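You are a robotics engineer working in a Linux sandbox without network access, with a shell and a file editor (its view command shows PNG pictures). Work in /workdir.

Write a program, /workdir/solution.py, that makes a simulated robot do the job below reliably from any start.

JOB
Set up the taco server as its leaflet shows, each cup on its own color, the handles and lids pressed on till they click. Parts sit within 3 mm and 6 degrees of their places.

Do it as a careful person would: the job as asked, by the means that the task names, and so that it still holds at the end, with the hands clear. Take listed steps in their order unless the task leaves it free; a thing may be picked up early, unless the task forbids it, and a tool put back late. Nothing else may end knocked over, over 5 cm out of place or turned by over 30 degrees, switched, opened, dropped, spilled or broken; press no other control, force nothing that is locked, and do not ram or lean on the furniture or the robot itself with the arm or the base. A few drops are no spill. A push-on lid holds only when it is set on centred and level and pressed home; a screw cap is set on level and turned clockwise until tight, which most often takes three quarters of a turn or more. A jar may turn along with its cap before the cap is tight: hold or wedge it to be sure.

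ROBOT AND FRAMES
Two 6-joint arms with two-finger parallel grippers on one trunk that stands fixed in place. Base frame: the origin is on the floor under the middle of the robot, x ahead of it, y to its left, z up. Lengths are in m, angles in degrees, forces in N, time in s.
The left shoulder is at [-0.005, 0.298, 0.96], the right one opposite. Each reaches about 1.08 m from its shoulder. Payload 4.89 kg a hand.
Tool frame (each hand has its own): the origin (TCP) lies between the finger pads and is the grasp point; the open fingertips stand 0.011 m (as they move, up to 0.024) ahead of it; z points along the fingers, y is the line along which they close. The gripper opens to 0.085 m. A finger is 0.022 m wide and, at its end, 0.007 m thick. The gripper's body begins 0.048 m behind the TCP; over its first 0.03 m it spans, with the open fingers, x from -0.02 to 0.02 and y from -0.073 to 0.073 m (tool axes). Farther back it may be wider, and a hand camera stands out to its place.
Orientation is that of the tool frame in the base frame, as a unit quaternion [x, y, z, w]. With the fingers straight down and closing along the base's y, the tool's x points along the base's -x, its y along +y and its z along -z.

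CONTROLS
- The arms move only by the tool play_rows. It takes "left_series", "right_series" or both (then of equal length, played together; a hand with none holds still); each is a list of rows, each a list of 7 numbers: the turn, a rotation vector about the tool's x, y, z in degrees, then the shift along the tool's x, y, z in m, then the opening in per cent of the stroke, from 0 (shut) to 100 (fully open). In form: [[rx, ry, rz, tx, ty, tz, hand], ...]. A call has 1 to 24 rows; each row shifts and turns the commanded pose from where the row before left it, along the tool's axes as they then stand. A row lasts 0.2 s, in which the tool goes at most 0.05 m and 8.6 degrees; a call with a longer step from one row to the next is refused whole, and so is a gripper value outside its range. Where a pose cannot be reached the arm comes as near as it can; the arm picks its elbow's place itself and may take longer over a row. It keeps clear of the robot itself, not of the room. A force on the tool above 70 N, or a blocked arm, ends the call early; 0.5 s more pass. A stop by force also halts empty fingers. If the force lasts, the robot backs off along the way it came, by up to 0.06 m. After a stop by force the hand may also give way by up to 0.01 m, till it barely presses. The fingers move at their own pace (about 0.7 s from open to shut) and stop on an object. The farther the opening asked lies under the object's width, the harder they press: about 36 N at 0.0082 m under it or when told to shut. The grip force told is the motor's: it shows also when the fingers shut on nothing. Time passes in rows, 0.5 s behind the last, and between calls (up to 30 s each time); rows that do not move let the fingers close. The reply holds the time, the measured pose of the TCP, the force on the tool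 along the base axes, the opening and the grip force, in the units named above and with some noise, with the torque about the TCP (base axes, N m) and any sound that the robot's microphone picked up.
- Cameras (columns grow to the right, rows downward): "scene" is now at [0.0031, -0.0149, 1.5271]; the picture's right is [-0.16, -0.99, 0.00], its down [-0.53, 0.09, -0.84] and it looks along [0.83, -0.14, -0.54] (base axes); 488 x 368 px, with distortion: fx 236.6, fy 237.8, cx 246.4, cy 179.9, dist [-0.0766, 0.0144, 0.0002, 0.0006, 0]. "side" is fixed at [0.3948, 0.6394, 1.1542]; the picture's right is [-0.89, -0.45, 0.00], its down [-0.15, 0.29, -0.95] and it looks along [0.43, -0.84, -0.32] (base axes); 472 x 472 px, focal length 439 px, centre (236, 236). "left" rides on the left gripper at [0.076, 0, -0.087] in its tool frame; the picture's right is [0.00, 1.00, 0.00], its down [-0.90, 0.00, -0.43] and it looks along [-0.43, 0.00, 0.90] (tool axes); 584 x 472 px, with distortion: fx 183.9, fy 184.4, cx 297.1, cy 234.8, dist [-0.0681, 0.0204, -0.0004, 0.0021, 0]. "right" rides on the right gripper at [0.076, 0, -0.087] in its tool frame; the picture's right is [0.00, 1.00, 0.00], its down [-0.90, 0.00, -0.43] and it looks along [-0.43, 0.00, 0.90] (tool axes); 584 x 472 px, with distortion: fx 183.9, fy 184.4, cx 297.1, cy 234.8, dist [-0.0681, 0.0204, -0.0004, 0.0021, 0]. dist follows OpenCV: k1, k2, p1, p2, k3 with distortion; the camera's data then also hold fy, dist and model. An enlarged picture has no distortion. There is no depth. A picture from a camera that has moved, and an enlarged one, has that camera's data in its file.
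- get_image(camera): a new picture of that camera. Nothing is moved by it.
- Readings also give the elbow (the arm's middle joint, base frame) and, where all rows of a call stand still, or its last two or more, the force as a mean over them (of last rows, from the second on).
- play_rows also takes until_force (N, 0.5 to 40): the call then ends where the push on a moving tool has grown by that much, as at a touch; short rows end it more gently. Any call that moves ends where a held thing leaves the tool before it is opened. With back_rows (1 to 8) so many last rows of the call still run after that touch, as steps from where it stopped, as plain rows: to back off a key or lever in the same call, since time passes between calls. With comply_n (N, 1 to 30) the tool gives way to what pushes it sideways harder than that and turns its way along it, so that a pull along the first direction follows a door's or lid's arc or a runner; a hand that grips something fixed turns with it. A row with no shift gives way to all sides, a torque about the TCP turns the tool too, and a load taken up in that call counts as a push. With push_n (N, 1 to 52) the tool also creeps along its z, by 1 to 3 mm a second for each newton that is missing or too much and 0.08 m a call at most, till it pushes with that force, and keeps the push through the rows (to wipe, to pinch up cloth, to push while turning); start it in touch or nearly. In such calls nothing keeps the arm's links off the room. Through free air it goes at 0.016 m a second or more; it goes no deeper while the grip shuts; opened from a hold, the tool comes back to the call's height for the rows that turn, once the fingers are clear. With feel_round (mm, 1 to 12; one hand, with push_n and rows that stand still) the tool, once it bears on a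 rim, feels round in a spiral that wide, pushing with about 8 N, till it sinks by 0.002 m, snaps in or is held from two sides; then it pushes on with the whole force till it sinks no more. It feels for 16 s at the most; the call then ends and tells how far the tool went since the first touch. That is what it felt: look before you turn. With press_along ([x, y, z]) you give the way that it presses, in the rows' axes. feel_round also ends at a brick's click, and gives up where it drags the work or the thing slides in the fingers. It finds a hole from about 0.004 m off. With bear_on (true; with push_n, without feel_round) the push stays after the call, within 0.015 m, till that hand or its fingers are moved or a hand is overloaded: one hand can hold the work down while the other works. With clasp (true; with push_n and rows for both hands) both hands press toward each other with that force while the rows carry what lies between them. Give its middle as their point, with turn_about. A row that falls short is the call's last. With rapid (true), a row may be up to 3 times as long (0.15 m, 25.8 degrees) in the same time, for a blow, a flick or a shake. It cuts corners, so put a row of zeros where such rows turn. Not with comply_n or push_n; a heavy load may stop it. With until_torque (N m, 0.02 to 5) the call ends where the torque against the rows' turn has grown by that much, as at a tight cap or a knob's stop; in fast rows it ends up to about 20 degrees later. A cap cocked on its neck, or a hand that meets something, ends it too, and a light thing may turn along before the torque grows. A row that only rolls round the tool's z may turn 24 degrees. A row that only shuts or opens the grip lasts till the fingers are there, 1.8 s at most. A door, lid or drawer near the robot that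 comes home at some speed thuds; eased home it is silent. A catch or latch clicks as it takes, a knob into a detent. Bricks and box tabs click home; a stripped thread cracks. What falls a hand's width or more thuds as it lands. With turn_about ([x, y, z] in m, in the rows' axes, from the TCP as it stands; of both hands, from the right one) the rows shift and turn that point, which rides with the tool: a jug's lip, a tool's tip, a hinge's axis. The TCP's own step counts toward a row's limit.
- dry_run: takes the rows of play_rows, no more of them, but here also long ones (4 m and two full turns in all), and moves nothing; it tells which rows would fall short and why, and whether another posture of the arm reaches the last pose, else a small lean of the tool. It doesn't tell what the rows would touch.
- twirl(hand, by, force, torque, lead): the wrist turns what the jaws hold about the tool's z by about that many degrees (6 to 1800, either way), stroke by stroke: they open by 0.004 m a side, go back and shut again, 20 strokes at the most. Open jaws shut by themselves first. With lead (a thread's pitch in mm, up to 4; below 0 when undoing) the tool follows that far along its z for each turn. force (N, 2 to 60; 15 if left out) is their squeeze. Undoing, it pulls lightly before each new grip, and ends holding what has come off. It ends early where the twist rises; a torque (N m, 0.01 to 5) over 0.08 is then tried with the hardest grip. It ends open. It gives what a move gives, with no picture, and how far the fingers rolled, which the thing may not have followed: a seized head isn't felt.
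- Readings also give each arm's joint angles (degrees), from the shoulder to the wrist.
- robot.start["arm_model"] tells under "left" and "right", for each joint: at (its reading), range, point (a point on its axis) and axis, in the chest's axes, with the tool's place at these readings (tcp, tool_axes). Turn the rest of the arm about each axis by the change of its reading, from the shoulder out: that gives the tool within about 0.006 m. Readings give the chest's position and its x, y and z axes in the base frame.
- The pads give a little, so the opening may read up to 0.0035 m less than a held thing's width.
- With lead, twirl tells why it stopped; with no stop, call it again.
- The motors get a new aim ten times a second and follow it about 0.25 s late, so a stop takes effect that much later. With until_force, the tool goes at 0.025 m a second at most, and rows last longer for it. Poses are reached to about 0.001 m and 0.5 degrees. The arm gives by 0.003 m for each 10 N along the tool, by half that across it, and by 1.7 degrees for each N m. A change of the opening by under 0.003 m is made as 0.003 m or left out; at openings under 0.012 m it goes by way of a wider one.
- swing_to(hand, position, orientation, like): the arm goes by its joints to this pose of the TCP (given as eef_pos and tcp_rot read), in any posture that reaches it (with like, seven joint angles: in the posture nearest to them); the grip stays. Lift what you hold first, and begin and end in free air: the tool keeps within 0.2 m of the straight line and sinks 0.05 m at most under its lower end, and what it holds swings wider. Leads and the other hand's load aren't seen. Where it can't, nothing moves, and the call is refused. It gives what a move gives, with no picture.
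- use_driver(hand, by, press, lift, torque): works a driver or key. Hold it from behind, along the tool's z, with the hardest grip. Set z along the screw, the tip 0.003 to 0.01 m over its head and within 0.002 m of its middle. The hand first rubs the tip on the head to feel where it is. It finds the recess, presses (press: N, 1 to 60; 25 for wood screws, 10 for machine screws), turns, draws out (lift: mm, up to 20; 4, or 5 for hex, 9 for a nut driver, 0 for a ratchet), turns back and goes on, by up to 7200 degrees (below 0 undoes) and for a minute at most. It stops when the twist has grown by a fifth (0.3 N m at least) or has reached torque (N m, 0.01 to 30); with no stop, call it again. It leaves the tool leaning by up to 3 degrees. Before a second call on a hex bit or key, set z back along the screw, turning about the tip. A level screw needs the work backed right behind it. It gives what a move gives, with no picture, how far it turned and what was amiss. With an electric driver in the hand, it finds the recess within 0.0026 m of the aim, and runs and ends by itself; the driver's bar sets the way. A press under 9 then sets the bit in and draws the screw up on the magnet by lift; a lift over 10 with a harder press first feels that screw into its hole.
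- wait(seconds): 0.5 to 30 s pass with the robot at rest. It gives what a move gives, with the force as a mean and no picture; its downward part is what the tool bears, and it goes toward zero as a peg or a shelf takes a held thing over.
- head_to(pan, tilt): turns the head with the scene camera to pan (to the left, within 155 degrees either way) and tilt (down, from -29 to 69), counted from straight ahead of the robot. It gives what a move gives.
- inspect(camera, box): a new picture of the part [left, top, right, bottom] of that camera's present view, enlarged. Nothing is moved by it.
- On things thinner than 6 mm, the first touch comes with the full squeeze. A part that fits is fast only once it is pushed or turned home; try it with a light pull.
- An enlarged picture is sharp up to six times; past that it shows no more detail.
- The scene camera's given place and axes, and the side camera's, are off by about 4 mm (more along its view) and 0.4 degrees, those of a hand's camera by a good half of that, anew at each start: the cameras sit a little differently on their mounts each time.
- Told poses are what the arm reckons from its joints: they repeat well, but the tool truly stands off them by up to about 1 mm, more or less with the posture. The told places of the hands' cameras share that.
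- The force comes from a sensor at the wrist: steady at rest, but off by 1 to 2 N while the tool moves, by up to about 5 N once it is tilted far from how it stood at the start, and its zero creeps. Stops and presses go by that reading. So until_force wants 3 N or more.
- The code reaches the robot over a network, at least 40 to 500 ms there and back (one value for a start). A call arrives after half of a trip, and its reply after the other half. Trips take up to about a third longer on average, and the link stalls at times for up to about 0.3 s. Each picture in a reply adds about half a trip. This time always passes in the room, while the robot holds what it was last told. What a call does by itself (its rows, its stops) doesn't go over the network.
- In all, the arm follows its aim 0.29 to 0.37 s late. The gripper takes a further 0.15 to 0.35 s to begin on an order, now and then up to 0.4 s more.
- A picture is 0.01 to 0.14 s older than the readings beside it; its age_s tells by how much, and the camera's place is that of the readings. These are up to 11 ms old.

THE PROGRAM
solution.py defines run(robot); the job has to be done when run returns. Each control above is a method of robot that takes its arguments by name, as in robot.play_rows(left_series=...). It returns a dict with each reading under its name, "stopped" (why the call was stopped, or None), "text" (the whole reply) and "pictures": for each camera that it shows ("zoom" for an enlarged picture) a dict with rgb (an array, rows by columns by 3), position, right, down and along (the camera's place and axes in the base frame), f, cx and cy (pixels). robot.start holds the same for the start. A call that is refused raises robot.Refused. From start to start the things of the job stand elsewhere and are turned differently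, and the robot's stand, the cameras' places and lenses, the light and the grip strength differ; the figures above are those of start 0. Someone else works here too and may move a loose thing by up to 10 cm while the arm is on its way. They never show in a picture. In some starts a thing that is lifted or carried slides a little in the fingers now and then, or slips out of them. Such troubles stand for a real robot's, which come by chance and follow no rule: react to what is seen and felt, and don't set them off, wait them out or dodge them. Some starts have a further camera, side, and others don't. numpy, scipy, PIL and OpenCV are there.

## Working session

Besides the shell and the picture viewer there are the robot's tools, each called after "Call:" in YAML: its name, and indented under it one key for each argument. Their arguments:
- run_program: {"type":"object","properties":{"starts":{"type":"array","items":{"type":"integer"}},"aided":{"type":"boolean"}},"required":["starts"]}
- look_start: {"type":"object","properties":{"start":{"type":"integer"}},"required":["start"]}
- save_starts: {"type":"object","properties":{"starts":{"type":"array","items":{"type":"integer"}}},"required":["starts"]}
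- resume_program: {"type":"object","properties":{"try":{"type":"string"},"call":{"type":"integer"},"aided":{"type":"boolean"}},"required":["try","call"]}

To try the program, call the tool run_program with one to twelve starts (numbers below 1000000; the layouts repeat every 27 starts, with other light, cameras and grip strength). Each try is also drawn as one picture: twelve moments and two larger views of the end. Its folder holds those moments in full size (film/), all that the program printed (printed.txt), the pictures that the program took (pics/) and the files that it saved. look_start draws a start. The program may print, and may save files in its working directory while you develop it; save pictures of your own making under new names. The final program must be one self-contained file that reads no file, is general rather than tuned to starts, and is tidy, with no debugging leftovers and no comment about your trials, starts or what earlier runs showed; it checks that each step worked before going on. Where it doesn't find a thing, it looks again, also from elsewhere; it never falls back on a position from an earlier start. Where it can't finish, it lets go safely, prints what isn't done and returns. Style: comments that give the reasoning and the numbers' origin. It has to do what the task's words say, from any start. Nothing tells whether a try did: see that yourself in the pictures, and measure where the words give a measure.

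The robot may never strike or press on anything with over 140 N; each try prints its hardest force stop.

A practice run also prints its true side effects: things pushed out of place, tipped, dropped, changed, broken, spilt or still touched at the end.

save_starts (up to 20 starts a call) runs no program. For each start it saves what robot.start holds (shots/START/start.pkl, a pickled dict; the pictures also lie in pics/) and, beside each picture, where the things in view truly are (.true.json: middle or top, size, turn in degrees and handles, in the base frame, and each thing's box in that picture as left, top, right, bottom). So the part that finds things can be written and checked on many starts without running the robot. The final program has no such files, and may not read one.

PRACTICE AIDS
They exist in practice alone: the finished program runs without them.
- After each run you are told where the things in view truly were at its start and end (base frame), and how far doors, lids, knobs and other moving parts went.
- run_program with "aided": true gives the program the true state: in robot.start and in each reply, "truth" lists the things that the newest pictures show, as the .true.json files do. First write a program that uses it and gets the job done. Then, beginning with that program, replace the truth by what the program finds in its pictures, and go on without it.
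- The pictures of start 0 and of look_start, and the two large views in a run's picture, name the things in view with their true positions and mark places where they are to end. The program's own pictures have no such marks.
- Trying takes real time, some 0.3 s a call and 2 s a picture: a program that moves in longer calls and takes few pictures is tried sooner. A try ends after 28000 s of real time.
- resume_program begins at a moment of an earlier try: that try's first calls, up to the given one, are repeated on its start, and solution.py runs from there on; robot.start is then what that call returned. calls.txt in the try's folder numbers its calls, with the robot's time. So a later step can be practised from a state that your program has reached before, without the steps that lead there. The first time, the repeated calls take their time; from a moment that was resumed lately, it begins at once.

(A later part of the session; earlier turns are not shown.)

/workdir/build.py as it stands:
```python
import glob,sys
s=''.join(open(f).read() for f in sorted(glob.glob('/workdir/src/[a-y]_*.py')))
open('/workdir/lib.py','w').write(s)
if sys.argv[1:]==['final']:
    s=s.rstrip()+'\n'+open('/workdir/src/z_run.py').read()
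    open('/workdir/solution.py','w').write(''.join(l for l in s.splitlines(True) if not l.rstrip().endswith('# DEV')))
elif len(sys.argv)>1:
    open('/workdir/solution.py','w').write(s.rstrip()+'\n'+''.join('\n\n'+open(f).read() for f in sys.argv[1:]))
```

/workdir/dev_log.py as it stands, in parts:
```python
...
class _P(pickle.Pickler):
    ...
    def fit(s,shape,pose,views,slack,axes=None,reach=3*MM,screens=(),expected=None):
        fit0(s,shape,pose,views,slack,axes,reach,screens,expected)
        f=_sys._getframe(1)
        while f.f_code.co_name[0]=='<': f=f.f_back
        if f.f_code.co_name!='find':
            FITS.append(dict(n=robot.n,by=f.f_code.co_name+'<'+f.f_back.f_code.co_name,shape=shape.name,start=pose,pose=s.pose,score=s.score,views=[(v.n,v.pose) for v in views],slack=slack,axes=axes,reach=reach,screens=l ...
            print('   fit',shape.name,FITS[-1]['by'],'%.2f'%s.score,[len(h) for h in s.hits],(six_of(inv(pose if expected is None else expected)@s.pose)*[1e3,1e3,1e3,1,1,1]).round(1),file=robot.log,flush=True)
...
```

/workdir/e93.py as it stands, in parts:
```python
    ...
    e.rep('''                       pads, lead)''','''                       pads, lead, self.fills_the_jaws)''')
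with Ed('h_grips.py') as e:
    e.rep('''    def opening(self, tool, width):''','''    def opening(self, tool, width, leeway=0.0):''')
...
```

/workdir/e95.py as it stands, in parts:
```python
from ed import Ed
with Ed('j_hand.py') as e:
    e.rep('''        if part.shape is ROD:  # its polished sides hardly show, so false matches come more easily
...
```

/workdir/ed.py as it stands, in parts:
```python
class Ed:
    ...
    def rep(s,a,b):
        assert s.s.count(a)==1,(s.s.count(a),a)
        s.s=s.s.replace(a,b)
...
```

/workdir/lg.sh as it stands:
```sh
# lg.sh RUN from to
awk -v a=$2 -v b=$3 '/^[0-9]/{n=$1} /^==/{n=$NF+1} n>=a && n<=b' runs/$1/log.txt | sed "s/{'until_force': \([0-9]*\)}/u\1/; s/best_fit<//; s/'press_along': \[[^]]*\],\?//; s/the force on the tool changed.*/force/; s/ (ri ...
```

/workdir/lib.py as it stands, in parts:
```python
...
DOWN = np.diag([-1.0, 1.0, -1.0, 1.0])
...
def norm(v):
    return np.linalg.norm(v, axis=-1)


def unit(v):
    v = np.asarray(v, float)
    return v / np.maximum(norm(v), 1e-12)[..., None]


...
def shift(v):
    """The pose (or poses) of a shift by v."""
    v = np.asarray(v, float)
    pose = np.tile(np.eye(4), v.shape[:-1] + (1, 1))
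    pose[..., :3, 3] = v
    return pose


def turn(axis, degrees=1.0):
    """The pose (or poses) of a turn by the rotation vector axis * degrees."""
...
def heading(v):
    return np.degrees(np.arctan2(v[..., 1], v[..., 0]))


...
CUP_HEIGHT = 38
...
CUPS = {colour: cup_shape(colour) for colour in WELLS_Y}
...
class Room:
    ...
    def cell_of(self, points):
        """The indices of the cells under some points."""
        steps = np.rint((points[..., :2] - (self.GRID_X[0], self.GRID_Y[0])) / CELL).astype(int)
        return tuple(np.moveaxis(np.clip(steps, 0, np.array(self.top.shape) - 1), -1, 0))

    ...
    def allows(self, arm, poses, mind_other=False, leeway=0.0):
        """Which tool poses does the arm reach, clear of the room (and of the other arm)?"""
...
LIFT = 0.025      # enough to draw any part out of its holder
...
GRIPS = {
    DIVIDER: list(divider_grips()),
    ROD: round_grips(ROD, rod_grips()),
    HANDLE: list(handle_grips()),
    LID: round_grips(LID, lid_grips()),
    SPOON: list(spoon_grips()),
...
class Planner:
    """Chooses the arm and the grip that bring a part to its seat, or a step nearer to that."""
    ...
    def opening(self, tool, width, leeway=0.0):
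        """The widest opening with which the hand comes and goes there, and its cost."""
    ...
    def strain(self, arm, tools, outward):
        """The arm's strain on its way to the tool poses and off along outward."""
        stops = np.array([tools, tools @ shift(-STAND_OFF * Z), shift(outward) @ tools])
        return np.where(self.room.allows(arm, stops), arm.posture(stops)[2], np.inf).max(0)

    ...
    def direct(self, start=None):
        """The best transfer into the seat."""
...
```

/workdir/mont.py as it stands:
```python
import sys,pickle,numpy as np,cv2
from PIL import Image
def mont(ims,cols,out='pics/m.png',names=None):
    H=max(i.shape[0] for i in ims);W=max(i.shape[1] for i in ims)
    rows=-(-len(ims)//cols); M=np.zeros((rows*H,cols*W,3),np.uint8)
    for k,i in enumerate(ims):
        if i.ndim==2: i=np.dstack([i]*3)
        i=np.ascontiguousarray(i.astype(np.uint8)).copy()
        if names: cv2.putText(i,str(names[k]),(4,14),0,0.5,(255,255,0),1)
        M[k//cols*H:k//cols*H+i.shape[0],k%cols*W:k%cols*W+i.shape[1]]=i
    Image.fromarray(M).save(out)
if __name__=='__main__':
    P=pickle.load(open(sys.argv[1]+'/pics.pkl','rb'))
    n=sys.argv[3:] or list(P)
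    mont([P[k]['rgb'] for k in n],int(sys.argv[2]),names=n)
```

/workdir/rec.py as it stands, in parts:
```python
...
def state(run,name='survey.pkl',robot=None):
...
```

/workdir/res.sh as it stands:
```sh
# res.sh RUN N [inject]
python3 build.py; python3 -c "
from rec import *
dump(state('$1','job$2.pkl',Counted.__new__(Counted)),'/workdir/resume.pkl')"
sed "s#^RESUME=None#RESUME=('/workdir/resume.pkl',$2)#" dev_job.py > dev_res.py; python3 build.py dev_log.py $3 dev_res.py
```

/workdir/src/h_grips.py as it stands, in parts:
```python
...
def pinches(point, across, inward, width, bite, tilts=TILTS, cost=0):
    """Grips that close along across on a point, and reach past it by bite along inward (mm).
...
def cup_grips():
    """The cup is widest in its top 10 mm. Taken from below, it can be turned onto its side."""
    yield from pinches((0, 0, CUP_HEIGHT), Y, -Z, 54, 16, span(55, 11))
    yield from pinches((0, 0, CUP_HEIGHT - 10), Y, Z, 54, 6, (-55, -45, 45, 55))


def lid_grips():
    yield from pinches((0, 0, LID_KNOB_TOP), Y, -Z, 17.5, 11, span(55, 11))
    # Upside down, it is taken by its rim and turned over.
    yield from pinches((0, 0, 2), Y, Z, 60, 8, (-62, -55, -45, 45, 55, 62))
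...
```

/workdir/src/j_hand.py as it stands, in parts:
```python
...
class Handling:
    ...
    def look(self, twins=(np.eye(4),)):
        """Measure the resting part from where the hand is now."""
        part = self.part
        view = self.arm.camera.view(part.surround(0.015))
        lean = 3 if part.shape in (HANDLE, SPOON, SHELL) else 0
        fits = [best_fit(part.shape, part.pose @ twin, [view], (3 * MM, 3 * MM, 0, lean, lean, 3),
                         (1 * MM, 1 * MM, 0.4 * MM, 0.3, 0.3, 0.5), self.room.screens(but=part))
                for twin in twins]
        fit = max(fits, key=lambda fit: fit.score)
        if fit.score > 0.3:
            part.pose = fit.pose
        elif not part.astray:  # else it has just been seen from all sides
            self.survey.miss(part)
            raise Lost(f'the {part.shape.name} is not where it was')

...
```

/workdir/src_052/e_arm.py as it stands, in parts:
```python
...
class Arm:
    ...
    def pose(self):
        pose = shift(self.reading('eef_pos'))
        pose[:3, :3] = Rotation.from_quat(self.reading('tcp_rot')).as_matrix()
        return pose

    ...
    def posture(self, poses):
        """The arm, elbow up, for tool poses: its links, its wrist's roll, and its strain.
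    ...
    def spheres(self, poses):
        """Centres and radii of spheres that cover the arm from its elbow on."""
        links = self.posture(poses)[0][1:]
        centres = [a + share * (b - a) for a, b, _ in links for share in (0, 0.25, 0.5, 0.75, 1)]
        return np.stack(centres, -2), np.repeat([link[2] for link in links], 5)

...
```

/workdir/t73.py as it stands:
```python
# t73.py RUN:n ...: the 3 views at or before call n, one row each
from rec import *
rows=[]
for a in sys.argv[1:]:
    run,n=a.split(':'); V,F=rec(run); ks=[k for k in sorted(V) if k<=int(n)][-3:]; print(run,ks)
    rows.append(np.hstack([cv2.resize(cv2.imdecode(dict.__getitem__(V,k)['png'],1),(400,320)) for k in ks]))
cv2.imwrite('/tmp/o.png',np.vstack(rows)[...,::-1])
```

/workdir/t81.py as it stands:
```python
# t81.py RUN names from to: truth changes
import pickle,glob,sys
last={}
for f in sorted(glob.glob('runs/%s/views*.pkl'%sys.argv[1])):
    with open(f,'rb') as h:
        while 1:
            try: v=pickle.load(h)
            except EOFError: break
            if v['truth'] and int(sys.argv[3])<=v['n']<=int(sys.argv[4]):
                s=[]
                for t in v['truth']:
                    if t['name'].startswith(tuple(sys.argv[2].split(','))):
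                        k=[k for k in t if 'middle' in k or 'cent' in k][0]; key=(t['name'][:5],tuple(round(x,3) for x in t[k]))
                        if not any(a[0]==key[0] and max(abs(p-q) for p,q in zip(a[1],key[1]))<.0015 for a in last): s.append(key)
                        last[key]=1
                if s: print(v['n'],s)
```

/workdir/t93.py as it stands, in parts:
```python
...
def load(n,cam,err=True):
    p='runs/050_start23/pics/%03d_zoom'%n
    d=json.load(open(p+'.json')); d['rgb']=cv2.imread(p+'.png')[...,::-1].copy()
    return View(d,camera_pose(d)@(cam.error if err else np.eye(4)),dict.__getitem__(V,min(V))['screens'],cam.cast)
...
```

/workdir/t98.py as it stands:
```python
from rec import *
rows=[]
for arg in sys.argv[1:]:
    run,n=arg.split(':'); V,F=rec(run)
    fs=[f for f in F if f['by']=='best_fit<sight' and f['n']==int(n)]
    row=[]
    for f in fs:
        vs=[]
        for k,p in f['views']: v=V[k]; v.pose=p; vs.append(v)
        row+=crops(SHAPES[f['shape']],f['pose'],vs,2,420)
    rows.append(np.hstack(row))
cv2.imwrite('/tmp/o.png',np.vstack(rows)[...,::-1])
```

Call:
run_program:
  starts: [320,307,308,310,311,312]
  aided: true

```text
start 320: the program ran to its end; ended at 816 s after 445 calls; force stops 0; side effects: none; picture: runs/059_start320/film.png
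truly, at the start (base frame, m): taco server base middle [0.76, -0.368, 0.75], turned -95.0 degrees; rack divider middle [0.74, -0.01, 0.77], turned -99.0 degrees; rack divider middle [0.735, -0.045, 0.77], turned -99.0 degrees; rack divider middle [0.729, -0.081, 0.77], turned -99.0 degrees; rack divider middle [0.724, -0.117, 0.77], turned -99.0 degrees; taco shell middle [0.922, 0.023, 0.767], turned -87.0 degrees; taco shell middle [0.892, -0.105, 0.775], turned -90.0 degrees; taco shell middle [0.892, -0.159, 0.775], turned -90.0 degrees; tie rod middle [0.908, -0.39, 0.766], turned -180.0 degrees; guacamole cup middle [0.692, -0.783, 0.759], turned -130.0 degrees; dip spoon middle [0.948, -0.45, 0.79], turned -90.0 degrees; salsa cup middle [0.96, -0.648, 0.759], turned 84.0 degrees; dip spoon middle [0.948, -0.485, 0.79], turned -90.0 degrees; sour cream cup middle [0.841, -0.744, 0.759], turned 124.0 degrees; dip spoon middle [0.948, -0.52, 0.79], turned -90.0 degrees; carrying handle middle [0.999, -0.221, 0.765], turned 162.0 degrees
truly, at the end (base frame, m): taco server base middle [0.757, -0.368, 0.75], turned -96.0 degrees; rack divider middle [0.76, -0.344, 0.776], turned -96.0 degrees; rack divider middle [0.756, -0.388, 0.776], turned -96.0 degrees; rack divider middle [0.764, -0.3, 0.776], turned -96.0 degrees; rack divider middle [0.768, -0.257, 0.776], turned -96.0 degrees; taco shell middle [0.766, -0.278, 0.787], turned -96.0 degrees; taco shell middle [0.757, -0.366, 0.787], turned -96.0 degrees; taco shell middle [0.762, -0.322, 0.787], turned -96.0 degrees; tie rod middle [0.83, -0.333, 0.785], turned 174.0 degrees; guacamole cup middle [0.814, -0.451, 0.77], turned -69.0 degrees; dip spoon middle [0.809, -0.494, 0.791], turned -96.0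 degrees; salsa cup middle [0.751, -0.444, 0.77], turned 92.0 degrees; dip spoon middle [0.746, -0.487, 0.791], turned -96.0 degrees; sour cream cup middle [0.686, -0.438, 0.77], turned 144.0 degrees; dip spoon middle [0.682, -0.481, 0.791], turned -96.0 degrees; carrying handle middle [0.772, -0.221, 0.774], turned 84.0 degrees
445 ALL DONE |

start 307: the program ran to its end; ended at 858 s after 465 calls; force stops 0; side effects: none; picture: runs/059_start307/film.png
truly, at the start (base frame, m): taco server base middle [0.741, -0.339, 0.75], turned -94.0 degrees; rack divider middle [0.7, 0.038, 0.77], turned -84.0 degrees; rack divider middle [0.703, 0.002, 0.77], turned -84.0 degrees; rack divider middle [0.707, -0.034, 0.77], turned -84.0 degrees; rack divider middle [0.711, -0.07, 0.77], turned -84.0 degrees; taco shell middle [0.896, -0.003, 0.775], turned -76.0 degrees; taco shell middle [0.91, -0.055, 0.775], turned -76.0 degrees; taco shell middle [0.923, -0.107, 0.775], turned -76.0 degrees; tie rod middle [0.912, -0.332, 0.766], turned 175.0 degrees; guacamole cup middle [0.635, -0.581, 0.759], turned 63.0 degrees; dip spoon middle [0.947, -0.396, 0.79], turned -95.0 degrees; salsa cup middle [0.744, -0.57, 0.759], turned -35.0 degrees; dip spoon middle [0.944, -0.43, 0.79], turned -95.0 degrees; sour cream cup middle [0.715, -0.746, 0.759], turned -90.0 degrees; dip spoon middle [0.941, -0.465, 0.79], turned -95.0 degrees; carrying handle middle [0.961, -0.221, 0.771], turned -5.0 degrees
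truly, at the end (base frame, m): taco server base middle [0.74, -0.336, 0.75], turned -95.0 degrees; rack divider middle [0.738, -0.356, 0.776], turned -94.0 degrees; rack divider middle [0.742, -0.312, 0.776], turned -95.0 degrees; rack divider middle [0.745, -0.268, 0.776], turned -95.0 degrees; rack divider middle [0.749, -0.225, 0.776], turned -95.0 degrees; taco shell middle [0.747, -0.247, 0.787], turned -95.0 degrees; taco shell middle [0.74, -0.335, 0.787], turned -94.0 degrees; taco shell middle [0.743, -0.29, 0.787], turned -94.0 degrees; tie rod middle [0.812, -0.3, 0.785], turned 176.0 degrees; guacamole cup middle [0.798, -0.417, 0.77], turned 48.0 degrees; dip spoon middle [0.667, -0.451, 0.791], turned -95.0 degrees; salsa cup middle [0.734, -0.412, 0.77], turned -20.0 degrees; dip spoon middle [0.731, -0.456, 0.791], turned -94.0 degrees; sour cream cup middle [0.67, -0.407, 0.77], turned -58.0 degrees; dip spoon middle [0.794, -0.461, 0.791], turned -95.0 degrees; carrying handle middle [0.752, -0.189, 0.774], turned -94.0 degrees
465 ALL DONE |

start 308: the program ran to its end; ended at 2215 s after 722 calls; force stops 0; side effects: none; picture: runs/059_start308/film.png
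truly, at the start (base frame, m): taco server base middle [0.763, -0.368, 0.75], turned -86.0 degrees; rack divider middle [0.723, -0.042, 0.77], turned -104.0 degrees; rack divider middle [0.715, -0.077, 0.77], turned -104.0 degrees; rack divider middle [0.706, -0.112, 0.77], turned -104.0 degrees; rack divider middle [0.697, -0.147, 0.77], turned -104.0 degrees; taco shell middle [0.973, 0.008, 0.767], turned -175.0 degrees; taco shell middle [0.881, -0.096, 0.775], turned -82.0 degrees; taco shell middle [0.889, -0.149, 0.775], turned -82.0 degrees; tie rod middle [0.908, -0.39, 0.766], turned -180.0 degrees; guacamole cup middle [0.787, -0.593, 0.759], turned -88.0 degrees; dip spoon middle [0.948, -0.45, 0.79], turned -90.0 degrees; salsa cup middle [0.96, -0.593, 0.759], turned -7.0 degrees; dip spoon middle [0.948, -0.485, 0.79], turned -90.0 degrees; sour cream cup middle [1.068, -0.669, 0.759], turned 134.0 degrees; dip spoon middle [0.948, -0.52, 0.79], turned -90.0 degrees; carrying handle middle [0.976, -0.232, 0.747], turned 30.0 degrees
truly, at the end (base frame, m): taco server base middle [0.763, -0.368, 0.75], turned -86.0 degrees; rack divider middle [0.765, -0.388, 0.776], turned -86.0 degrees; rack divider middle [0.762, -0.344, 0.776], turned -86.0 degrees; rack divider middle [0.759, -0.3, 0.776], turned -86.0 degrees; rack divider middle [0.756, -0.256, 0.776], turned -86.0 degrees; taco shell middle [0.973, 0.008, 0.767], turned -175.0 degrees; taco shell middle [0.881, -0.096, 0.775], turned -82.0 degrees; taco shell middle [0.889, -0.149, 0.775], turned -82.0 degrees; tie rod middle [0.829, -0.321, 0.785], turned 4.0 degrees; guacamole cup middle [0.832, -0.439, 0.77], turned -106.0 degrees; dip spoon middle [0.948, -0.45, 0.79], turned -90.0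 degrees; salsa cup middle [0.769, -0.443, 0.77], turned 0.0 degrees; dip spoon middle [0.948, -0.485, 0.79], turned -90.0 degrees; sour cream cup middle [1.104, -0.72, 0.759], turned 166.0 degrees; dip spoon middle [0.948, -0.52, 0.79], turned -90.0 degrees; carrying handle middle [0.773, -0.516, 0.774], turned 94.0 degrees
204 white cup did not come along. | 243 jaws missed white cup. | 268 no white cup is in sight and in reach. | 318 no white cup is in sight and in reach. | 367 no white cup is in sight and in reach. | 417 no white cup is in sight and in reach. | 467 no white cup is in sight and in reach. | 516 no white cup is in sight and in reach. | 566 no white cup is in sight and in reach. | 616 no white cup is in sight and in reach. | 721 Stopped: a step cannot be finished | 722 ['white cup'] |

start 310: the program ran to its end; ended at 994 s after 458 calls; force stops 0; side effects: none; picture: runs/059_start310/film.png
truly, at the start (base frame, m): taco server base middle [0.716, -0.31, 0.75], turned 90.0 degrees; rack divider middle [0.732, 0.019, 0.77], turned -93.0 degrees; rack divider middle [0.73, -0.017, 0.77], turned -93.0 degrees; rack divider middle [0.728, -0.053, 0.77], turned -93.0 degrees; rack divider middle [0.726, -0.089, 0.77], turned -93.0 degrees; taco shell middle [0.884, 0.077, 0.767], turned 95.0 degrees; taco shell middle [0.892, -0.045, 0.775], turned -83.0 degrees; taco shell middle [0.898, -0.099, 0.775], turned -83.0 degrees; tie rod middle [0.908, -0.34, 0.766], turned -180.0 degrees; guacamole cup middle [0.655, -0.585, 0.759], turned 83.0 degrees; dip spoon middle [0.948, -0.4, 0.79], turned -90.0 degrees; salsa cup middle [0.948, -0.606, 0.759], turned -176.0 degrees; dip spoon middle [0.948, -0.435, 0.79], turned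 -90.0 degrees; sour cream cup middle [0.817, -0.532, 0.759], turned 172.0 degrees; dip spoon middle [0.948, -0.47, 0.79], turned -90.0 degrees; carrying handle middle [0.971, -0.194, 0.769], turned 28.0 degrees
truly, at the end (base frame, m): taco server base middle [0.714, -0.31, 0.75], turned 89.0 degrees; rack divider middle [0.712, -0.422, 0.776], turned 89.0 degrees; rack divider middle [0.713, -0.378, 0.776], turned 89.0 degrees; rack divider middle [0.714, -0.334, 0.776], turned 89.0 degrees; rack divider middle [0.714, -0.291, 0.776], turned 89.0 degrees; taco shell middle [0.712, -0.4, 0.787], turned 89.0 degrees; taco shell middle [0.714, -0.312, 0.787], turned -91.0 degrees; taco shell middle [0.712, -0.354, 0.787], turned -91.0 degrees; tie rod middle [0.644, -0.351, 0.785], turned -1.0 degrees; guacamole cup middle [0.652, -0.233, 0.77], turned 138.0 degrees; dip spoon middle [0.781, -0.191, 0.791], turned 88.0 degrees; salsa cup middle [0.716, -0.235, 0.77], turned -157.0 degrees; dip spoon middle [0.717, -0.191, 0.791], turned 89.0 degrees; sour cream cup middle [0.78, -0.236, 0.77], turned -165.0 degrees; dip spoon middle [0.653, -0.189, 0.791], turned 89.0 degrees; carrying handle middle [0.717, -0.162, 0.774], turned 89.0 degrees
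458 ALL DONE |

start 311: the program ran to its end; ended at 881 s after 448 calls; force stops 0; side effects: none; picture: runs/059_start311/film.png
truly, at the start (base frame, m): taco server base middle [0.77, -0.323, 0.75], turned -88.0 degrees; rack divider middle [0.72, -0.006, 0.77], turned -90.0 degrees; rack divider middle [0.72, -0.042, 0.77], turned -90.0 degrees; rack divider middle [0.72, -0.078, 0.77], turned -90.0 degrees; rack divider middle [0.72, -0.114, 0.77], turned -90.0 degrees; taco shell middle [0.716, 0.063, 0.767], turned -89.0 degrees; taco shell middle [0.902, -0.063, 0.775], turned -86.0 degrees; taco shell middle [0.934, -0.114, 0.775], turned -83.0 degrees; tie rod middle [0.908, -0.34, 0.766], turned -180.0 degrees; guacamole cup middle [0.686, -0.543, 0.759], turned -140.0 degrees; dip spoon middle [0.948, -0.4, 0.79], turned -90.0 degrees; salsa cup middle [0.793, -0.73, 0.759], turned 127.0 degrees; dip spoon middle [0.948, -0.435, 0.79], turned -90.0 degrees; sour cream cup middle [0.666, -0.646, 0.759], turned 142.0 degrees; dip spoon middle [0.948, -0.47, 0.79], turned -90.0 degrees; carrying handle middle [0.993, -0.299, 0.765], turned 7.0 degrees
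truly, at the end (base frame, m): taco server base middle [0.768, -0.324, 0.75], turned -88.0 degrees; rack divider middle [0.769, -0.343, 0.776], turned -88.0 degrees; rack divider middle [0.768, -0.3, 0.776], turned -88.0 degrees; rack divider middle [0.766, -0.256, 0.776], turned -88.0 degrees; rack divider middle [0.764, -0.212, 0.776], turned -88.0 degrees; taco shell middle [0.767, -0.277, 0.787], turned -88.0 degrees; taco shell middle [0.768, -0.322, 0.787], turned -89.0 degrees; taco shell middle [0.765, -0.233, 0.787], turned -88.0 degrees; tie rod middle [0.836, -0.279, 0.785], turned 2.0 degrees; guacamole cup middle [0.836, -0.398, 0.77], turned -87.0 degrees; dip spoon middle [0.709, -0.446, 0.791], turned -89.0 degrees; salsa cup middle [0.772, -0.4, 0.77], turned 164.0 degrees; dip spoon middle [0.772, -0.444, 0.791], turned -88.0 degrees; sour cream cup middle [0.708, -0.402, 0.77], turned 167.0 degrees; dip spoon middle [0.836, -0.442, 0.791], turned -89.0 degrees; carrying handle middle [0.763, -0.176, 0.774], turned 92.0 degrees
448 ALL DONE |

start 312: the program ran to its end; ended at 1096 s after 554 calls; force stops 0; side effects: none; picture: runs/059_start312/film.png
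truly, at the start (base frame, m): taco server base middle [0.721, -0.34, 0.75], turned -86.0 degrees; rack divider middle [0.713, 0.035, 0.77], turned -86.0 degrees; rack divider middle [0.715, 0.0, 0.77], turned -86.0 degrees; rack divider middle [0.717, -0.036, 0.77], turned -86.0 degrees; rack divider middle [0.72, -0.072, 0.77], turned -86.0 degrees; taco shell middle [0.888, 0.013, 0.775], turned -92.0 degrees; taco shell middle [0.927, 0.074, 0.767], turned 87.0 degrees; taco shell middle [0.884, -0.095, 0.775], turned -92.0 degrees; tie rod middle [0.908, -0.34, 0.766], turned -180.0 degrees; guacamole cup middle [0.637, -0.572, 0.759], turned 115.0 degrees; dip spoon middle [0.948, -0.4, 0.79], turned -90.0 degrees; salsa cup middle [0.957, -0.549, 0.759], turned 61.0 degrees; dip spoon middle [0.948, -0.435, 0.79], turned -90.0 degrees; sour cream cup middle [0.749, -0.696, 0.759], turned 73.0 degrees; dip spoon middle [0.948, -0.47, 0.79], turned -90.0 degrees; carrying handle middle [0.948, -0.225, 0.771], turned 0.0 degrees
truly, at the end (base frame, m): taco server base middle [0.72, -0.341, 0.75], turned -85.0 degrees; rack divider middle [0.722, -0.361, 0.776], turned -85.0 degrees; rack divider middle [0.718, -0.317, 0.776], turned -85.0 degrees; rack divider middle [0.715, -0.273, 0.776], turned -85.0 degrees; rack divider middle [0.711, -0.229, 0.776], turned -85.0 degrees; taco shell middle [0.72, -0.338, 0.787], turned -85.0 degrees; taco shell middle [0.713, -0.251, 0.787], turned 95.0 degrees; taco shell middle [0.716, -0.294, 0.787], turned -85.0 degrees; tie rod middle [0.785, -0.293, 0.785], turned -175.0 degrees; guacamole cup middle [0.79, -0.411, 0.77], turned 102.0 degrees; dip spoon middle [0.729, -0.46, 0.791], turned -85.0 degrees;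 salsa cup middle [0.727, -0.418, 0.77], turned 82.0 degrees; dip spoon middle [0.793, -0.456, 0.791], turned -85.0 degrees; sour cream cup middle [0.663, -0.422, 0.77], turned 29.0 degrees; dip spoon middle [0.666, -0.465, 0.791], turned -85.0 degrees; carrying handle middle [0.708, -0.193, 0.774], turned -85.0 degrees
134 tie rod is not in its place. | 177 jaws missed handle. | 554 ALL DONE |
```

```bash
cd /workdir && bash lg.sh 059_start308 196 246 150 | grep -v -E "fit base|divider|tie rod|handle|close_look|find_any|free_fit" | awk '/^[0-9]/{if(($1>208&&$1<234))next} {print}'; python3 t81.py 059_start308 sour 0 300; python3 t73.py 059_start308:204 059_start308:243
```

```text
196 r 9 .0 [.8142, -.3691, .9418] F [-.9, -.6, -.3] w .0 27.3 
== white cup 198
>> white cup tilt 0 at [ 1.068 -.669 .759] seat(r w54 t33>33 c52) 1s
 misfit white cup [-0. 0. -0.] .0
199 r 18 82.1 [1.0369, -.6597, .8263] F [.8, -.6, .4] w .0695 .1 
 fit white cup look .92 [69] [-.4 .5 -.1 -0. 0. 0. ]
 fit white cup look .92 [69] [-.5 .5 -.1 -0. 0. 0. ]
201 r 4 77.4 [1.0369, -.6597, .8266] F [1.0, -.7, .5] w .0656 .1 
202 r 4 77.4 u10 [1.0633, -.6657, .7853] F [.5, .0, .6] w .0656 .1 
203 r 1 58.0 [1.0633, -.6658, .7854] F [.0, .4, .5] w .0532 19.7 
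204 r 5 58.0 [1.0631, -.666, .8101] F [.6, -.9, -.2] w .0485 .1 stopped in row 5: the held thing left the tool 
!! Trying again: the white cup did not come along.
205 r 4 58.0 [1.0631, -.6659, .81] F [.9, -1.0, -.1] w .0485 .2 
206 r 1 77.4 [1.0631, -.666, .8099] F [.7, -.9, -.2] w .0665 .0 
207 r 6 77.4 [1.0362, -.6596, .8518] F [.4, -.8, -.1] w .0665 .0 
208 r 19 77.4 [1.0067, -.6728, .9024] F [-.5, .9, .5] w .0665 .1 
234 r 14 77.4 [.8147, -.3695, .9412] F [-.2, .2, .1] w .0665 .0 
== white cup 236
 misfit white cup [229.4 35.9 -11.2] .0
>> white cup tilt 0 at [ 1.07 -.653 .759] seat(r w54 t33>33 c66) 1s
 misfit white cup [-0. -0. 0.] .0
237 r 17 82.1 [1.0393, -.6457, .8261] F [.3, .3, .1] w .0704 .1 
 fit white cup look .02 [69] [ .1 .2 0. -0. 0. -0. ]
 fit white cup look .08 [69] [ 1.7 2.9 0. -0. 0. .1]
239 r 4 77.4 [1.0393, -.6456, .8263] F [.5, .1, .2] w .0665 .1 
240 r 4 77.4 u10 [1.0649, -.6511, .7844] F [.3, -.9, -.5] w .0665 .1 
241 r 1 58.0 [1.0649, -.651, .7845] F [.2, -1.6, -.2] w .0491 .1 
242 r 1 77.4 [1.0649, -.651, .7846] F [-.2, -1.4, -.2] w .0665 .0 
243 r 7 77.4 [1.0383, -.644, .8259] F [.4, -.1, .0] w .0665 .0 
!! Trying again: the jaws missed the white cup.
244 r 19 77.4 [1.0076, -.6574, .9011] F [.1, .9, -.1] w .0665 .0 
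246 r 7 77.4 [.9911, -.5742, .9369] F [-.8, 1.7, .1] w .0665 .1 
5 [('sour ', (1.068, -0.669, 0.759))]
209 [('sour ', (1.07, -0.653, 0.759))]
238 [('sour ', (1.104, -0.72, 0.759))]
059_start308 [197, 198, 200]
059_start308 [235, 236, 238]
```

View /tmp/o.png

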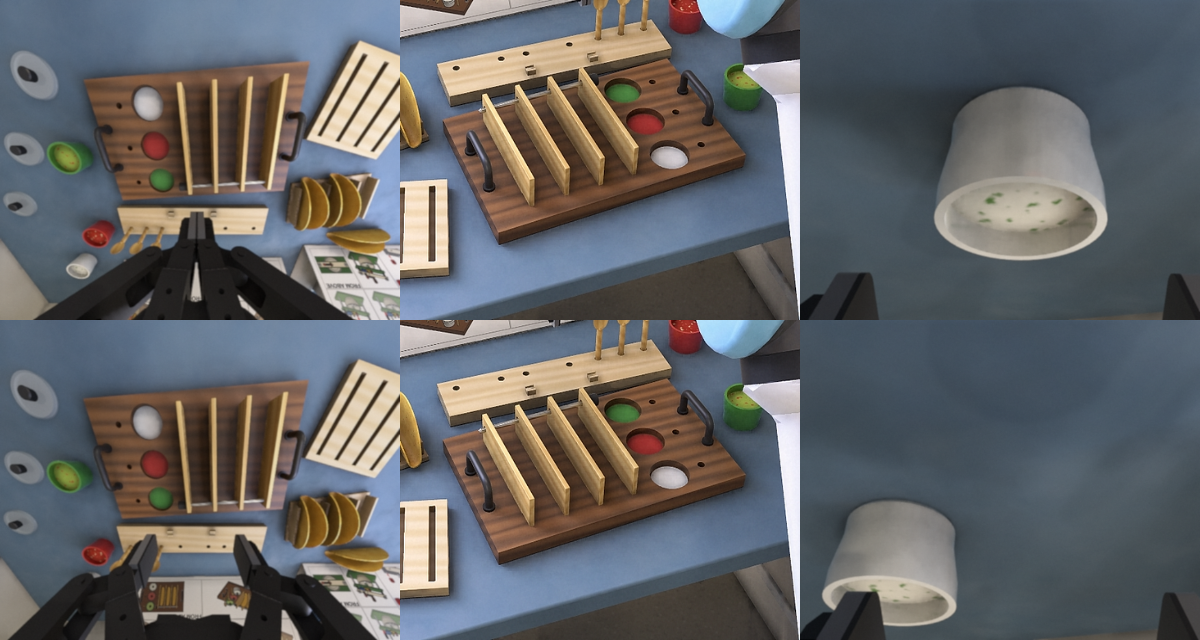

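```bash
cd /workdir && python3 build.py; grep -n "def posture" -B2 -A42 src/e_arm.py | cut -d- -f2- | cut -c1-110; grep -n "def spheres" -A14 src/e_arm.py | cut -d- -f2-; cat > t105.py <<'E'
from rec import *
job=state('059_start308','job268.pkl'); room=job.room; arm=job.rig.arms[0]
p=[p for p in room.parts if p.shape is CUPS['white']][0]; print(p.middle,p.astray,room.walls); seat=[s for s in job.steps[3] if s.shape is p.shape][0]
pl=Planner(room,p,seat); G=GRIPS[p.shape]; T=p.pose@np.array([g.pose for g in G]); tilt=np.round(np.degrees(np.arccos(-T[:,2,2])))
for t in np.unique(tilt):
    m=tilt==t; print(t,m.sum(),np.isfinite(arm.posture(T[m])[2]).sum(),room.allows(arm,T[m]).sum(),np.isfinite(pl.strain(arm,T[m],LIFT*Z)).sum())
for tool in T[np.isfinite(arm.posture(T)[2])&(tilt<60)][:6]:
    c,r=arm.spheres(tool); print(tool[:3,2],((c[:,2]-r-room.roof[room.cell_of(c)])*1e3).round(), pl.opening(tool,.054))
E
python3 t105.py
```

```text
        return self.width > 2 * MM and self.reading('gripper_force') > 0.7

139:    def posture(self, poses):
        """The arm, elbow up, for tool poses: its links, its wrist's roll, and its strain.

        A link is a capsule: two ends and a radius. The strain grows toward the
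        joints' limits and is infinite where the arm does not get there.
        """
        tcp, along = place_of(poses), poses[..., :3, 2]
        hand = tcp - self.hand_length * along
        away = hand - self.root
        distance = np.maximum(norm(away[..., :2]), 0.15)
        bearing = np.radians(heading(away)) - np.arcsin(self.planes[2] / distance)
        out = np.stack([np.cos(bearing), np.sin(bearing), 0 * bearing], -1)
        across = np.cross(Z, out)
        link = unit(np.cross(along, across))
        middle = hand - self.wrist_link * link
        wrist = middle + (self.planes[1] - self.planes[2]) * across
        far, high = dot(wrist - self.root, out), (wrist - self.root)[..., 2]
        stretch = np.hypot(far, high)
        bend = (stretch ** 2 - self.upper ** 2 - self.fore ** 2) / (2 * self.upper * self.fore)
        rise = np.arctan2(high, far) + np.arccos(np.clip(
            (stretch ** 2 + self.upper ** 2 - self.fore ** 2) / (2 * stretch * self.upper), -1, 1))
        upper = self.upper * (np.cos(rise)[..., None] * out + np.sin(rise)[..., None] * Z)
        shoulder = self.root + self.planes[0] * across
        elbow = self.root + self.planes[1] * across + upper
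        back = -poses[..., :3, 0]
        roll = np.degrees(np.arctan2(dot(np.cross(link, back), along), dot(link, back)))
        bend = np.degrees(np.arccos(np.clip(bend, -1, 1)))
        fold = 90 + bend + np.degrees(np.arctan2(link[..., 2], dot(link, out)) - rise)
        skew = 90 - np.abs(angle_between(along, across) - 90)
        to_spare = np.min([bend - self.LEAST_ELBOW, self.WRIST_RANGE - np.abs(roll),
                           self.WRIST_FOLD - fold, skew - self.LEAST_SKEW], 0)
        # With the wrist folded, the gripper may come round to the forearm.
        palm, forearm = tcp - 0.1 * along - wrist, unit(elbow - wrist)
        apart = norm(palm - np.maximum(dot(palm, forearm), 0)[..., None] * forearm)
        reached = (to_spare > 0) & (far > 0.1) & (apart > 0.13)
        links = [(shoulder, shoulder + upper, 0.07), (shoulder + upper, elbow, 0.07),
                 (elbow, wrist, 0.05), (wrist + 0.02 * unit(wrist - middle), middle, 0.045),
                 (middle - 0.02 * link, hand, 0.045),
                 (hand - 0.02 * along, tcp - 0.17 * along, 0.04)]
        return links, roll, np.where(reached, np.maximum(25 - to_spare, 0) ** 2 / 15, np.inf)

    def spheres(self, poses):
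        """Centres and radii of spheres that cover the arm from its elbow on."""
180:    def spheres(self, poses):
        """Centres and radii of spheres that cover the arm from its elbow on."""
        links = self.posture(poses)[0][1:]
        centres = [a + share * (b - a) for a, b, _ in links for share in (0, 0.25, 0.5, 0.75, 1)]
        return np.stack(centres, -2), np.repeat([link[2] for link in links], 5)

    def screens(self):
        """The arm as boxes that hide things from the cameras."""
        screens = [(self.pose, hand_boxes(self.width))]
        for a, b, radius in self.posture(self.pose)[0]:
            box = np.outer((-0.72, 0.72), [radius] * 3) + [0 * Z, norm(b - a) * Z]
            screens.append((shift(a) @ turn_onto(Z + 1e-6 * X, b - a), [box]))
        return screens

    def rows(self, poses):
[ 1.1  -0.72  0.76] True [(array([ 0.94, -0.87,  0.  ]), array([-0.01,  1.  ,  0.  ])), (array([ 1.28, -0.08,  0.  ]), array([-1.  , -0.01,  0.  ]))]
0.0 50 0 0 0
11.0 100 0 0 0
22.0 100 0 0 0
33.0 100 0 0 0
44.0 100 0 0 0
55.0 100 0 0 0
125.0 100 0 0 0
135.0 100 0 0 0
```

```bash
cd /workdir && grep -n "LEAST_ELBOW\b" src/e_arm.py | head -2; cat >> t105.py <<'E'
print(arm.hand_length,arm.wrist_link,arm.upper,arm.fore,arm.planes,arm.root)
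u=unit((p.middle-arm.root)*(1,1,0)); print('cup at',norm((p.middle-arm.root)[:2]))
for t in (0,22,33,44,55,66,77,85):
    o=[]
    for yaw in (-20,0,20):
        best=0
        for spin in (0,180):
            d=np.arange(.9,1.35,.002); T=shift(arm.root*(1,1,0)+d[:,None]*u+.78*Z)@turn(Z,heading(u)+yaw)@turn(Y,-t)@DOWN@turn(Z,spin)
            ok=np.isfinite(arm.posture(T)[2]); o.append(round(d[ok].max(),3) if ok.any() else 0)
    print(t,[float(x) for x in o])
E
python3 t105.py | tail -10; cat > t106.py <<'E'
import glob,json,numpy as np,pickle
seen={}
for d in glob.glob('shots/*'):
    n=int(d.split('/')[1])%27
    if n in seen: continue
    fs=glob.glob(d+'/**/*scene.true.json',recursive=True)
    if not fs: continue
    T=json.load(open(fs[0])); T=T if isinstance(T,list) else [v for v in T.values() if isinstance(v,list)][0]
    g=lambda t:np.array(t[[k for k in t if 'middle' in k or 'cent' in k][0]])
    seen[n]=max((round(float(np.hypot(*(g(t)[:2]-(-.005,-.298)))),2),t['name'][:5]) for t in T if 'cup' in t['name'] or 'shell' in t['name'] or 'handle' in t['name'])
print(sorted((v,k) for k,v in seen.items())[::-1][:12])
E
python3 t106.py
```

```text
99:    LEAST_ELBOW = 9    # nearer to full stretch the arm follows its rows badly
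168:        to_spare = np.min([bend - self.LEAST_ELBOW, self.WRIST_RANGE - np.abs(roll),
0.2420779452988757 0.1000309871983405 0.4249613155187665 0.39200732124701626 [0.14 0.01 0.13] [ 0.06 -0.42  0.96]
cup at 1.0857690369149562
0 [0.92, 0.92, 0.92, 0.92, 0.92, 0.92]
22 [1.002, 1.002, 1.006, 1.006, 1.002, 1.002]
33 [1.03, 1.03, 1.038, 1.038, 1.034, 1.034]
44 [1.05, 1.05, 1.06, 0.964, 1.054, 1.054]
55 [1.058, 1.058, 1.07, 0.0, 1.064, 1.064]
66 [1.052, 0.0, 1.068, 0.0, 1.058, 1.058]
77 [1.034, 0.0, 1.052, 0.0, 1.038, 1.038]
85 [1.014, 0.0, 1.032, 0.0, 1.016, 0.0]
[((1.15, 'salsa'), 1), ((1.14, 'sour '), 11), ((1.08, 'carry'), 7), ((1.05, 'carry'), 0), ((1.03, 'salsa'), 8), ((1.03, 'carry'), 17), ((1.02, 'taco '), 9), ((1.02, 'salsa'), 19), ((1.02, 'salsa'), 6), ((1.02, 'guaca'), 16), ((1.0, 'taco '), 15), ((1.0, 'salsa'), 13)]
```

```bash
cd /workdir && cat > t107.py <<'E'
import glob,re,numpy as np,collections
D={}; A=[]
for f in sorted(glob.glob('runs/0[3-5]*/log.txt')):
    n=int(f.split('start')[1].split('/')[0]); L=open(f).read().split('\n')
    for i,l in enumerate(L):
        m=re.match(r'>> (.*) tilt \d+ at \[(.*?)\]',l)
        if m:
            p=np.array(m[2].split(),float); k=(m[1][-3:],n%27); D[k]=max(D.get(k,0),round(float(np.hypot(p[0]-.06,p[1]+.42)),3))
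        if 'best_fit<look ' in l and 'best_fit<look ' in L[i+1]:
            s=max(float(re.search(r'look (\S+)',x)[1]) for x in L[i:i+2])
            if s<.4 and 'not where' not in L[i+2]:
                nx=[x for x in L[i+2:i+11] if x.startswith('!!')]; A.append((s,l.split()[1],re.search(r'\[(\d+)\]',l)[1],nx[0][21:40] if nx else 'ok'))
for s in ('lid','cup','dle','ell'): print(s,sorted([v for k,v in D.items() if k[0]==s])[::-1][:9])
print(sorted(A))
E
python3 t107.py
```

```text
lid [1.034, 1.016, 1.01, 1.007, 1.005, 0.985, 0.974, 0.968, 0.967]
cup [1.064, 1.039, 0.996, 0.979, 0.962, 0.94, 0.937, 0.936, 0.93]
dle [1.071, 1.056, 1.015, 1.003, 0.967, 0.966, 0.959, 0.954, 0.95]
ell [1.022, 1.016, 1.007, 1.005, 0.998, 0.988, 0.986, 0.983, 0.983]
[(0.06, 'handle', '66', 'jaws missed the han'), (0.08, 'white', '69', 'jaws missed the whi'), (0.2, 'divider', '75', 'ok'), (0.2, 'handle', '25', 'jaws missed the han'), (0.37, 'divider', '80', 'divider needs anoth'), (0.37, 'divider', '80', 'divider needs anoth'), (0.37, 'divider', '80', 'jaws missed the div'), (0.37, 'handle', '28', 'jaws missed the han'), (0.39, 'shell', '70', 'ok')]
```

```bash
cd /workdir && cat > e96.py <<'E'
from ed import Ed
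with Ed('h_grips.py') as e:
    e.rep('''Y, Z, 54, 6, (-55, -45, 45, 55))
''','''Y, Z, 54, 6, (-55, -45, 45, 55))
    # At the very end of the arm's reach the fingertips stop about its middle, or even short of it.
    for x in (4, -2, -8):
        width = 2 * np.sqrt(27 ** 2 - min(x, 0) ** 2)
        yield from pinches((x - 1, 0, CUP_HEIGHT - 6), Y, X, width, 1, (35,), 350 - 10 * x)
''')
with Ed('j_hand.py') as e:
    e.rep('''        if fit.score > 0.3:
            part.pose = fit.pose
        elif not part.astray:  # else it has just been seen from all sides
''','''        plainly_gone = fit.score < 0.15 and fit.seen > 40
        if fit.score > 0.3:
            part.pose = fit.pose
        elif plainly_gone or not part.astray:  # else it has just been seen from all sides
''')
E
python3 e96.py; bash res.sh 059_start308 268; bash lg.sh 059_start312 124 135 130 | grep -v "fit base"
```

```text
124 r 5 .0 [.908, -.3799, .8134] F [-.4, .3, -.4] w .006 35.6 
125 r 10 .0 [.8014, -.4907, .8084] F [.0, .2, .1] w .006 34.7 
 fit tie rod sight .60 [20, 38] [0. .1 .1 0. 0. 0. ]
 fit tie rod sight .61 [20, 38] [-0. .1 .6 0. -.3 0. ]
128 r 2 .0 [.8016, -.4844, .8082] F [.0, .0, -.3] w .006 35.8 
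129 r 24 .0 {'until_force': 3.5} [.7962, -.4142, .8074] F [.0, -.1, -.3] w .006 35.6 
130 r 14 .0 {'until_force': 3.5} [.7929, -.3756, .8074] F [-.2, -.2, .8] w .006 35.7 
 to go -.0
131 r 1 21.1 [.7929, -.3756, .8073] F [-.4, -.1, .3] w .0179 .2 
132 r 6 21.1 [.7903, -.3468, .8464] F [-.3, .1, -.2] w .0179 .1 
 fit tie rod is_home .21 [50, 60] [ .4 -.7 0. -0. 0. -.1]
 fit tie rod is_home .30 [51, 59] [ 1.2 -.6 1.3 -0. .6 0. ]
!! Trying again: the tie rod is not in its place.
135 r 19 21.1 [.7712, -.3414, .9402] F [.1, -.2, -.2] w .0179 .1 
 fit divider is_home .68 [79, 101] [-.1 .1 -.1 0. -.1 -.1]
 fit divider is_home .69 [78, 100] [ .1 .1 -.3 .1 -.2 -.1]
 misfit divider [-.2 -.1 .2] .3
 fit divider is_home .69 [79, 101] [ 0. 0. -0. 0. -.1 -0. ]
 fit divider is_home .70 [79, 101] [ .2 .1 -.1 0. -.3 -0. ]
 misfit divider [-.1 -.2 .2] .4
 fit divider is_home .69 [84, 99] [-.1 -.1 -0. 0. -0. -.2]
 fit divider is_home .69 [85, 99] [ 0. -.2 -0. .1 -.1 -.3]
 misfit divider [-0. .4 -.1] .4
 fit divider is_home .69 [94, 104] [ 0. -0. -.1 0. -0. 0. ]
 fit divider is_home .69 [91, 101] [-0. 0. -.2 0. -0. .1]
 misfit divider [ .1 0. -.2] .2
```

Call:
resume_program:
  try: "059_start308"
  call: 268
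  aided: true

```text
start 308: the program ran to its end; ended at 2399 s after 504 calls; force stops 0; side effects: none; picture: runs/060_start308/film.png
truly, at the start (base frame, m): taco server base middle [0.763, -0.368, 0.75], turned -86.0 degrees; rack divider middle [0.723, -0.042, 0.77], turned -104.0 degrees; rack divider middle [0.715, -0.077, 0.77], turned -104.0 degrees; rack divider middle [0.706, -0.112, 0.77], turned -104.0 degrees; rack divider middle [0.697, -0.147, 0.77], turned -104.0 degrees; taco shell middle [0.973, 0.008, 0.767], turned -175.0 degrees; taco shell middle [0.881, -0.096, 0.775], turned -82.0 degrees; taco shell middle [0.889, -0.149, 0.775], turned -82.0 degrees; tie rod middle [0.908, -0.39, 0.766], turned -180.0 degrees; guacamole cup middle [0.787, -0.593, 0.759], turned -88.0 degrees; dip spoon middle [0.948, -0.45, 0.79], turned -90.0 degrees; salsa cup middle [0.96, -0.593, 0.759], turned -7.0 degrees; dip spoon middle [0.948, -0.485, 0.79], turned -90.0 degrees; sour cream cup middle [1.068, -0.669, 0.759], turned 134.0 degrees; dip spoon middle [0.948, -0.52, 0.79], turned -90.0 degrees; carrying handle middle [0.976, -0.232, 0.747], turned 30.0 degrees
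truly, at the end (base frame, m): taco server base middle [0.763, -0.368, 0.75], turned -86.0 degrees; rack divider middle [0.765, -0.388, 0.776], turned -86.0 degrees; rack divider middle [0.762, -0.344, 0.776], turned -86.0 degrees; rack divider middle [0.759, -0.3, 0.776], turned -86.0 degrees; rack divider middle [0.756, -0.256, 0.776], turned -86.0 degrees; taco shell middle [0.973, 0.008, 0.767], turned -175.0 degrees; taco shell middle [0.881, -0.096, 0.775], turned -82.0 degrees; taco shell middle [0.889, -0.149, 0.775], turned -82.0 degrees; tie rod middle [0.829, -0.321, 0.785], turned 4.0 degrees; guacamole cup middle [0.832, -0.44, 0.77], turned -106.0 degrees; dip spoon middle [0.948, -0.45, 0.79], turned -90.0 degrees; salsa cup middle [0.768, -0.443, 0.77], turned 1.0 degrees; dip spoon middle [0.948, -0.485, 0.79], turned -90.0 degrees; sour cream cup middle [1.104, -0.72, 0.759], turned 166.0 degrees; dip spoon middle [0.948, -0.52, 0.79], turned -90.0 degrees; carrying handle middle [0.773, -0.516, 0.774], turned 94.0 degrees
268 no white cup is in sight and in reach. | 318 no white cup is in sight and in reach. | 368 no white cup is in sight and in reach. | 417 no white cup is in sight and in reach. | 467 no white cup is in sight and in reach. | 517 no white cup is in sight and in reach. | 566 no white cup is in sight and in reach. | 616 no white cup is in sight and in reach. | 666 no white cup is in sight and in reach. | 771 Stopped: a step cannot be finished | 772 ['white cup'] |
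```

```bash
cd /workdir && python3 build.py; cat > t108.py <<'E'
from rec import *
job=state('059_start308','job268.pkl'); room=job.room; arm=job.rig.arms[0]
p=[p for p in room.parts if p.shape is CUPS['white']][0]; seat=[s for s in job.steps[3] if s.shape is p.shape][0]
pl=Planner(room,p,seat); G=[g for g in GRIPS[p.shape] if g.cost>300]; T=p.pose@np.array([g.pose for g in G]); c=np.array([g.cost for g in G])
for t in np.unique(c):
    m=c==t; print(t,m.sum(),np.isfinite(arm.posture(T[m])[2]).sum(),room.allows(arm,T[m]).sum(),np.isfinite(pl.strain(arm,T[m],LIFT*Z)).sum(), norm((T[m][:,:3,3]-arm.root)[:,:2]).min())
for tool in T[np.isfinite(arm.posture(T)[2])][:6]:
    c,r=arm.spheres(tool); print(tool[:3,2],((c[:,2]-r-room.roof[room.cell_of(c)])*1e3).min(), pl.opening(tool,.054))
tr=pl.direct(); print(tr and (tr.grip.cost,tr.cost))
E
python3 t108.py
```

```text
334.5 50 3 0 0 1.0666769418976647
394.5 50 4 0 0 1.0606541667135034
454.5 50 4 0 0 1.0542989645701009
[ 0.82 -0.04 -0.57] 15.505935987485175 (np.float64(0.066), 0)
[ 0.82 -0.04 -0.57] 15.505935987485175 (np.float64(0.066), 0)
[ 0.82 -0.04 -0.57] 15.572925920773972 (np.float64(0.066), 0)
[ 0.82 -0.04 -0.57] 15.572925920773972 (np.float64(0.066), 0)
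[ 0.82 -0.04 -0.57] -1.1493101996994382 (np.float64(0.066), 0)
[ 0.82 -0.04 -0.57] -1.1493101996994382 (np.float64(0.066), 0)
None
```

```bash
cd /workdir && sed -i 's/width, 1, (35,), 350 - 10 \* x)/width, 1, (38, 46), 350 - 10 * x)/' src/h_grips.py; python3 build.py; python3 t108.py | grep -v '^\['; bash res.sh 059_start308 268; echo 'CAP=60' >> solution.py; sed "s/best_fit<sight/best_fit<is_home/" t98.py > t109.py; python3 t109.py 059_start312:134
```

```text
338.88 50 1 0 0 1.06685203549986
352.32 50 0 0 0 1.0676241645335336
398.88 50 3 0 0 1.0608301731469345
412.32 50 0 0 0 1.0616050380591635
458.88 50 4 0 0 1.054488519616306
472.32 50 3 1 1 1.0553039995753635
(472.32, np.float64(515.1488742452292))
```

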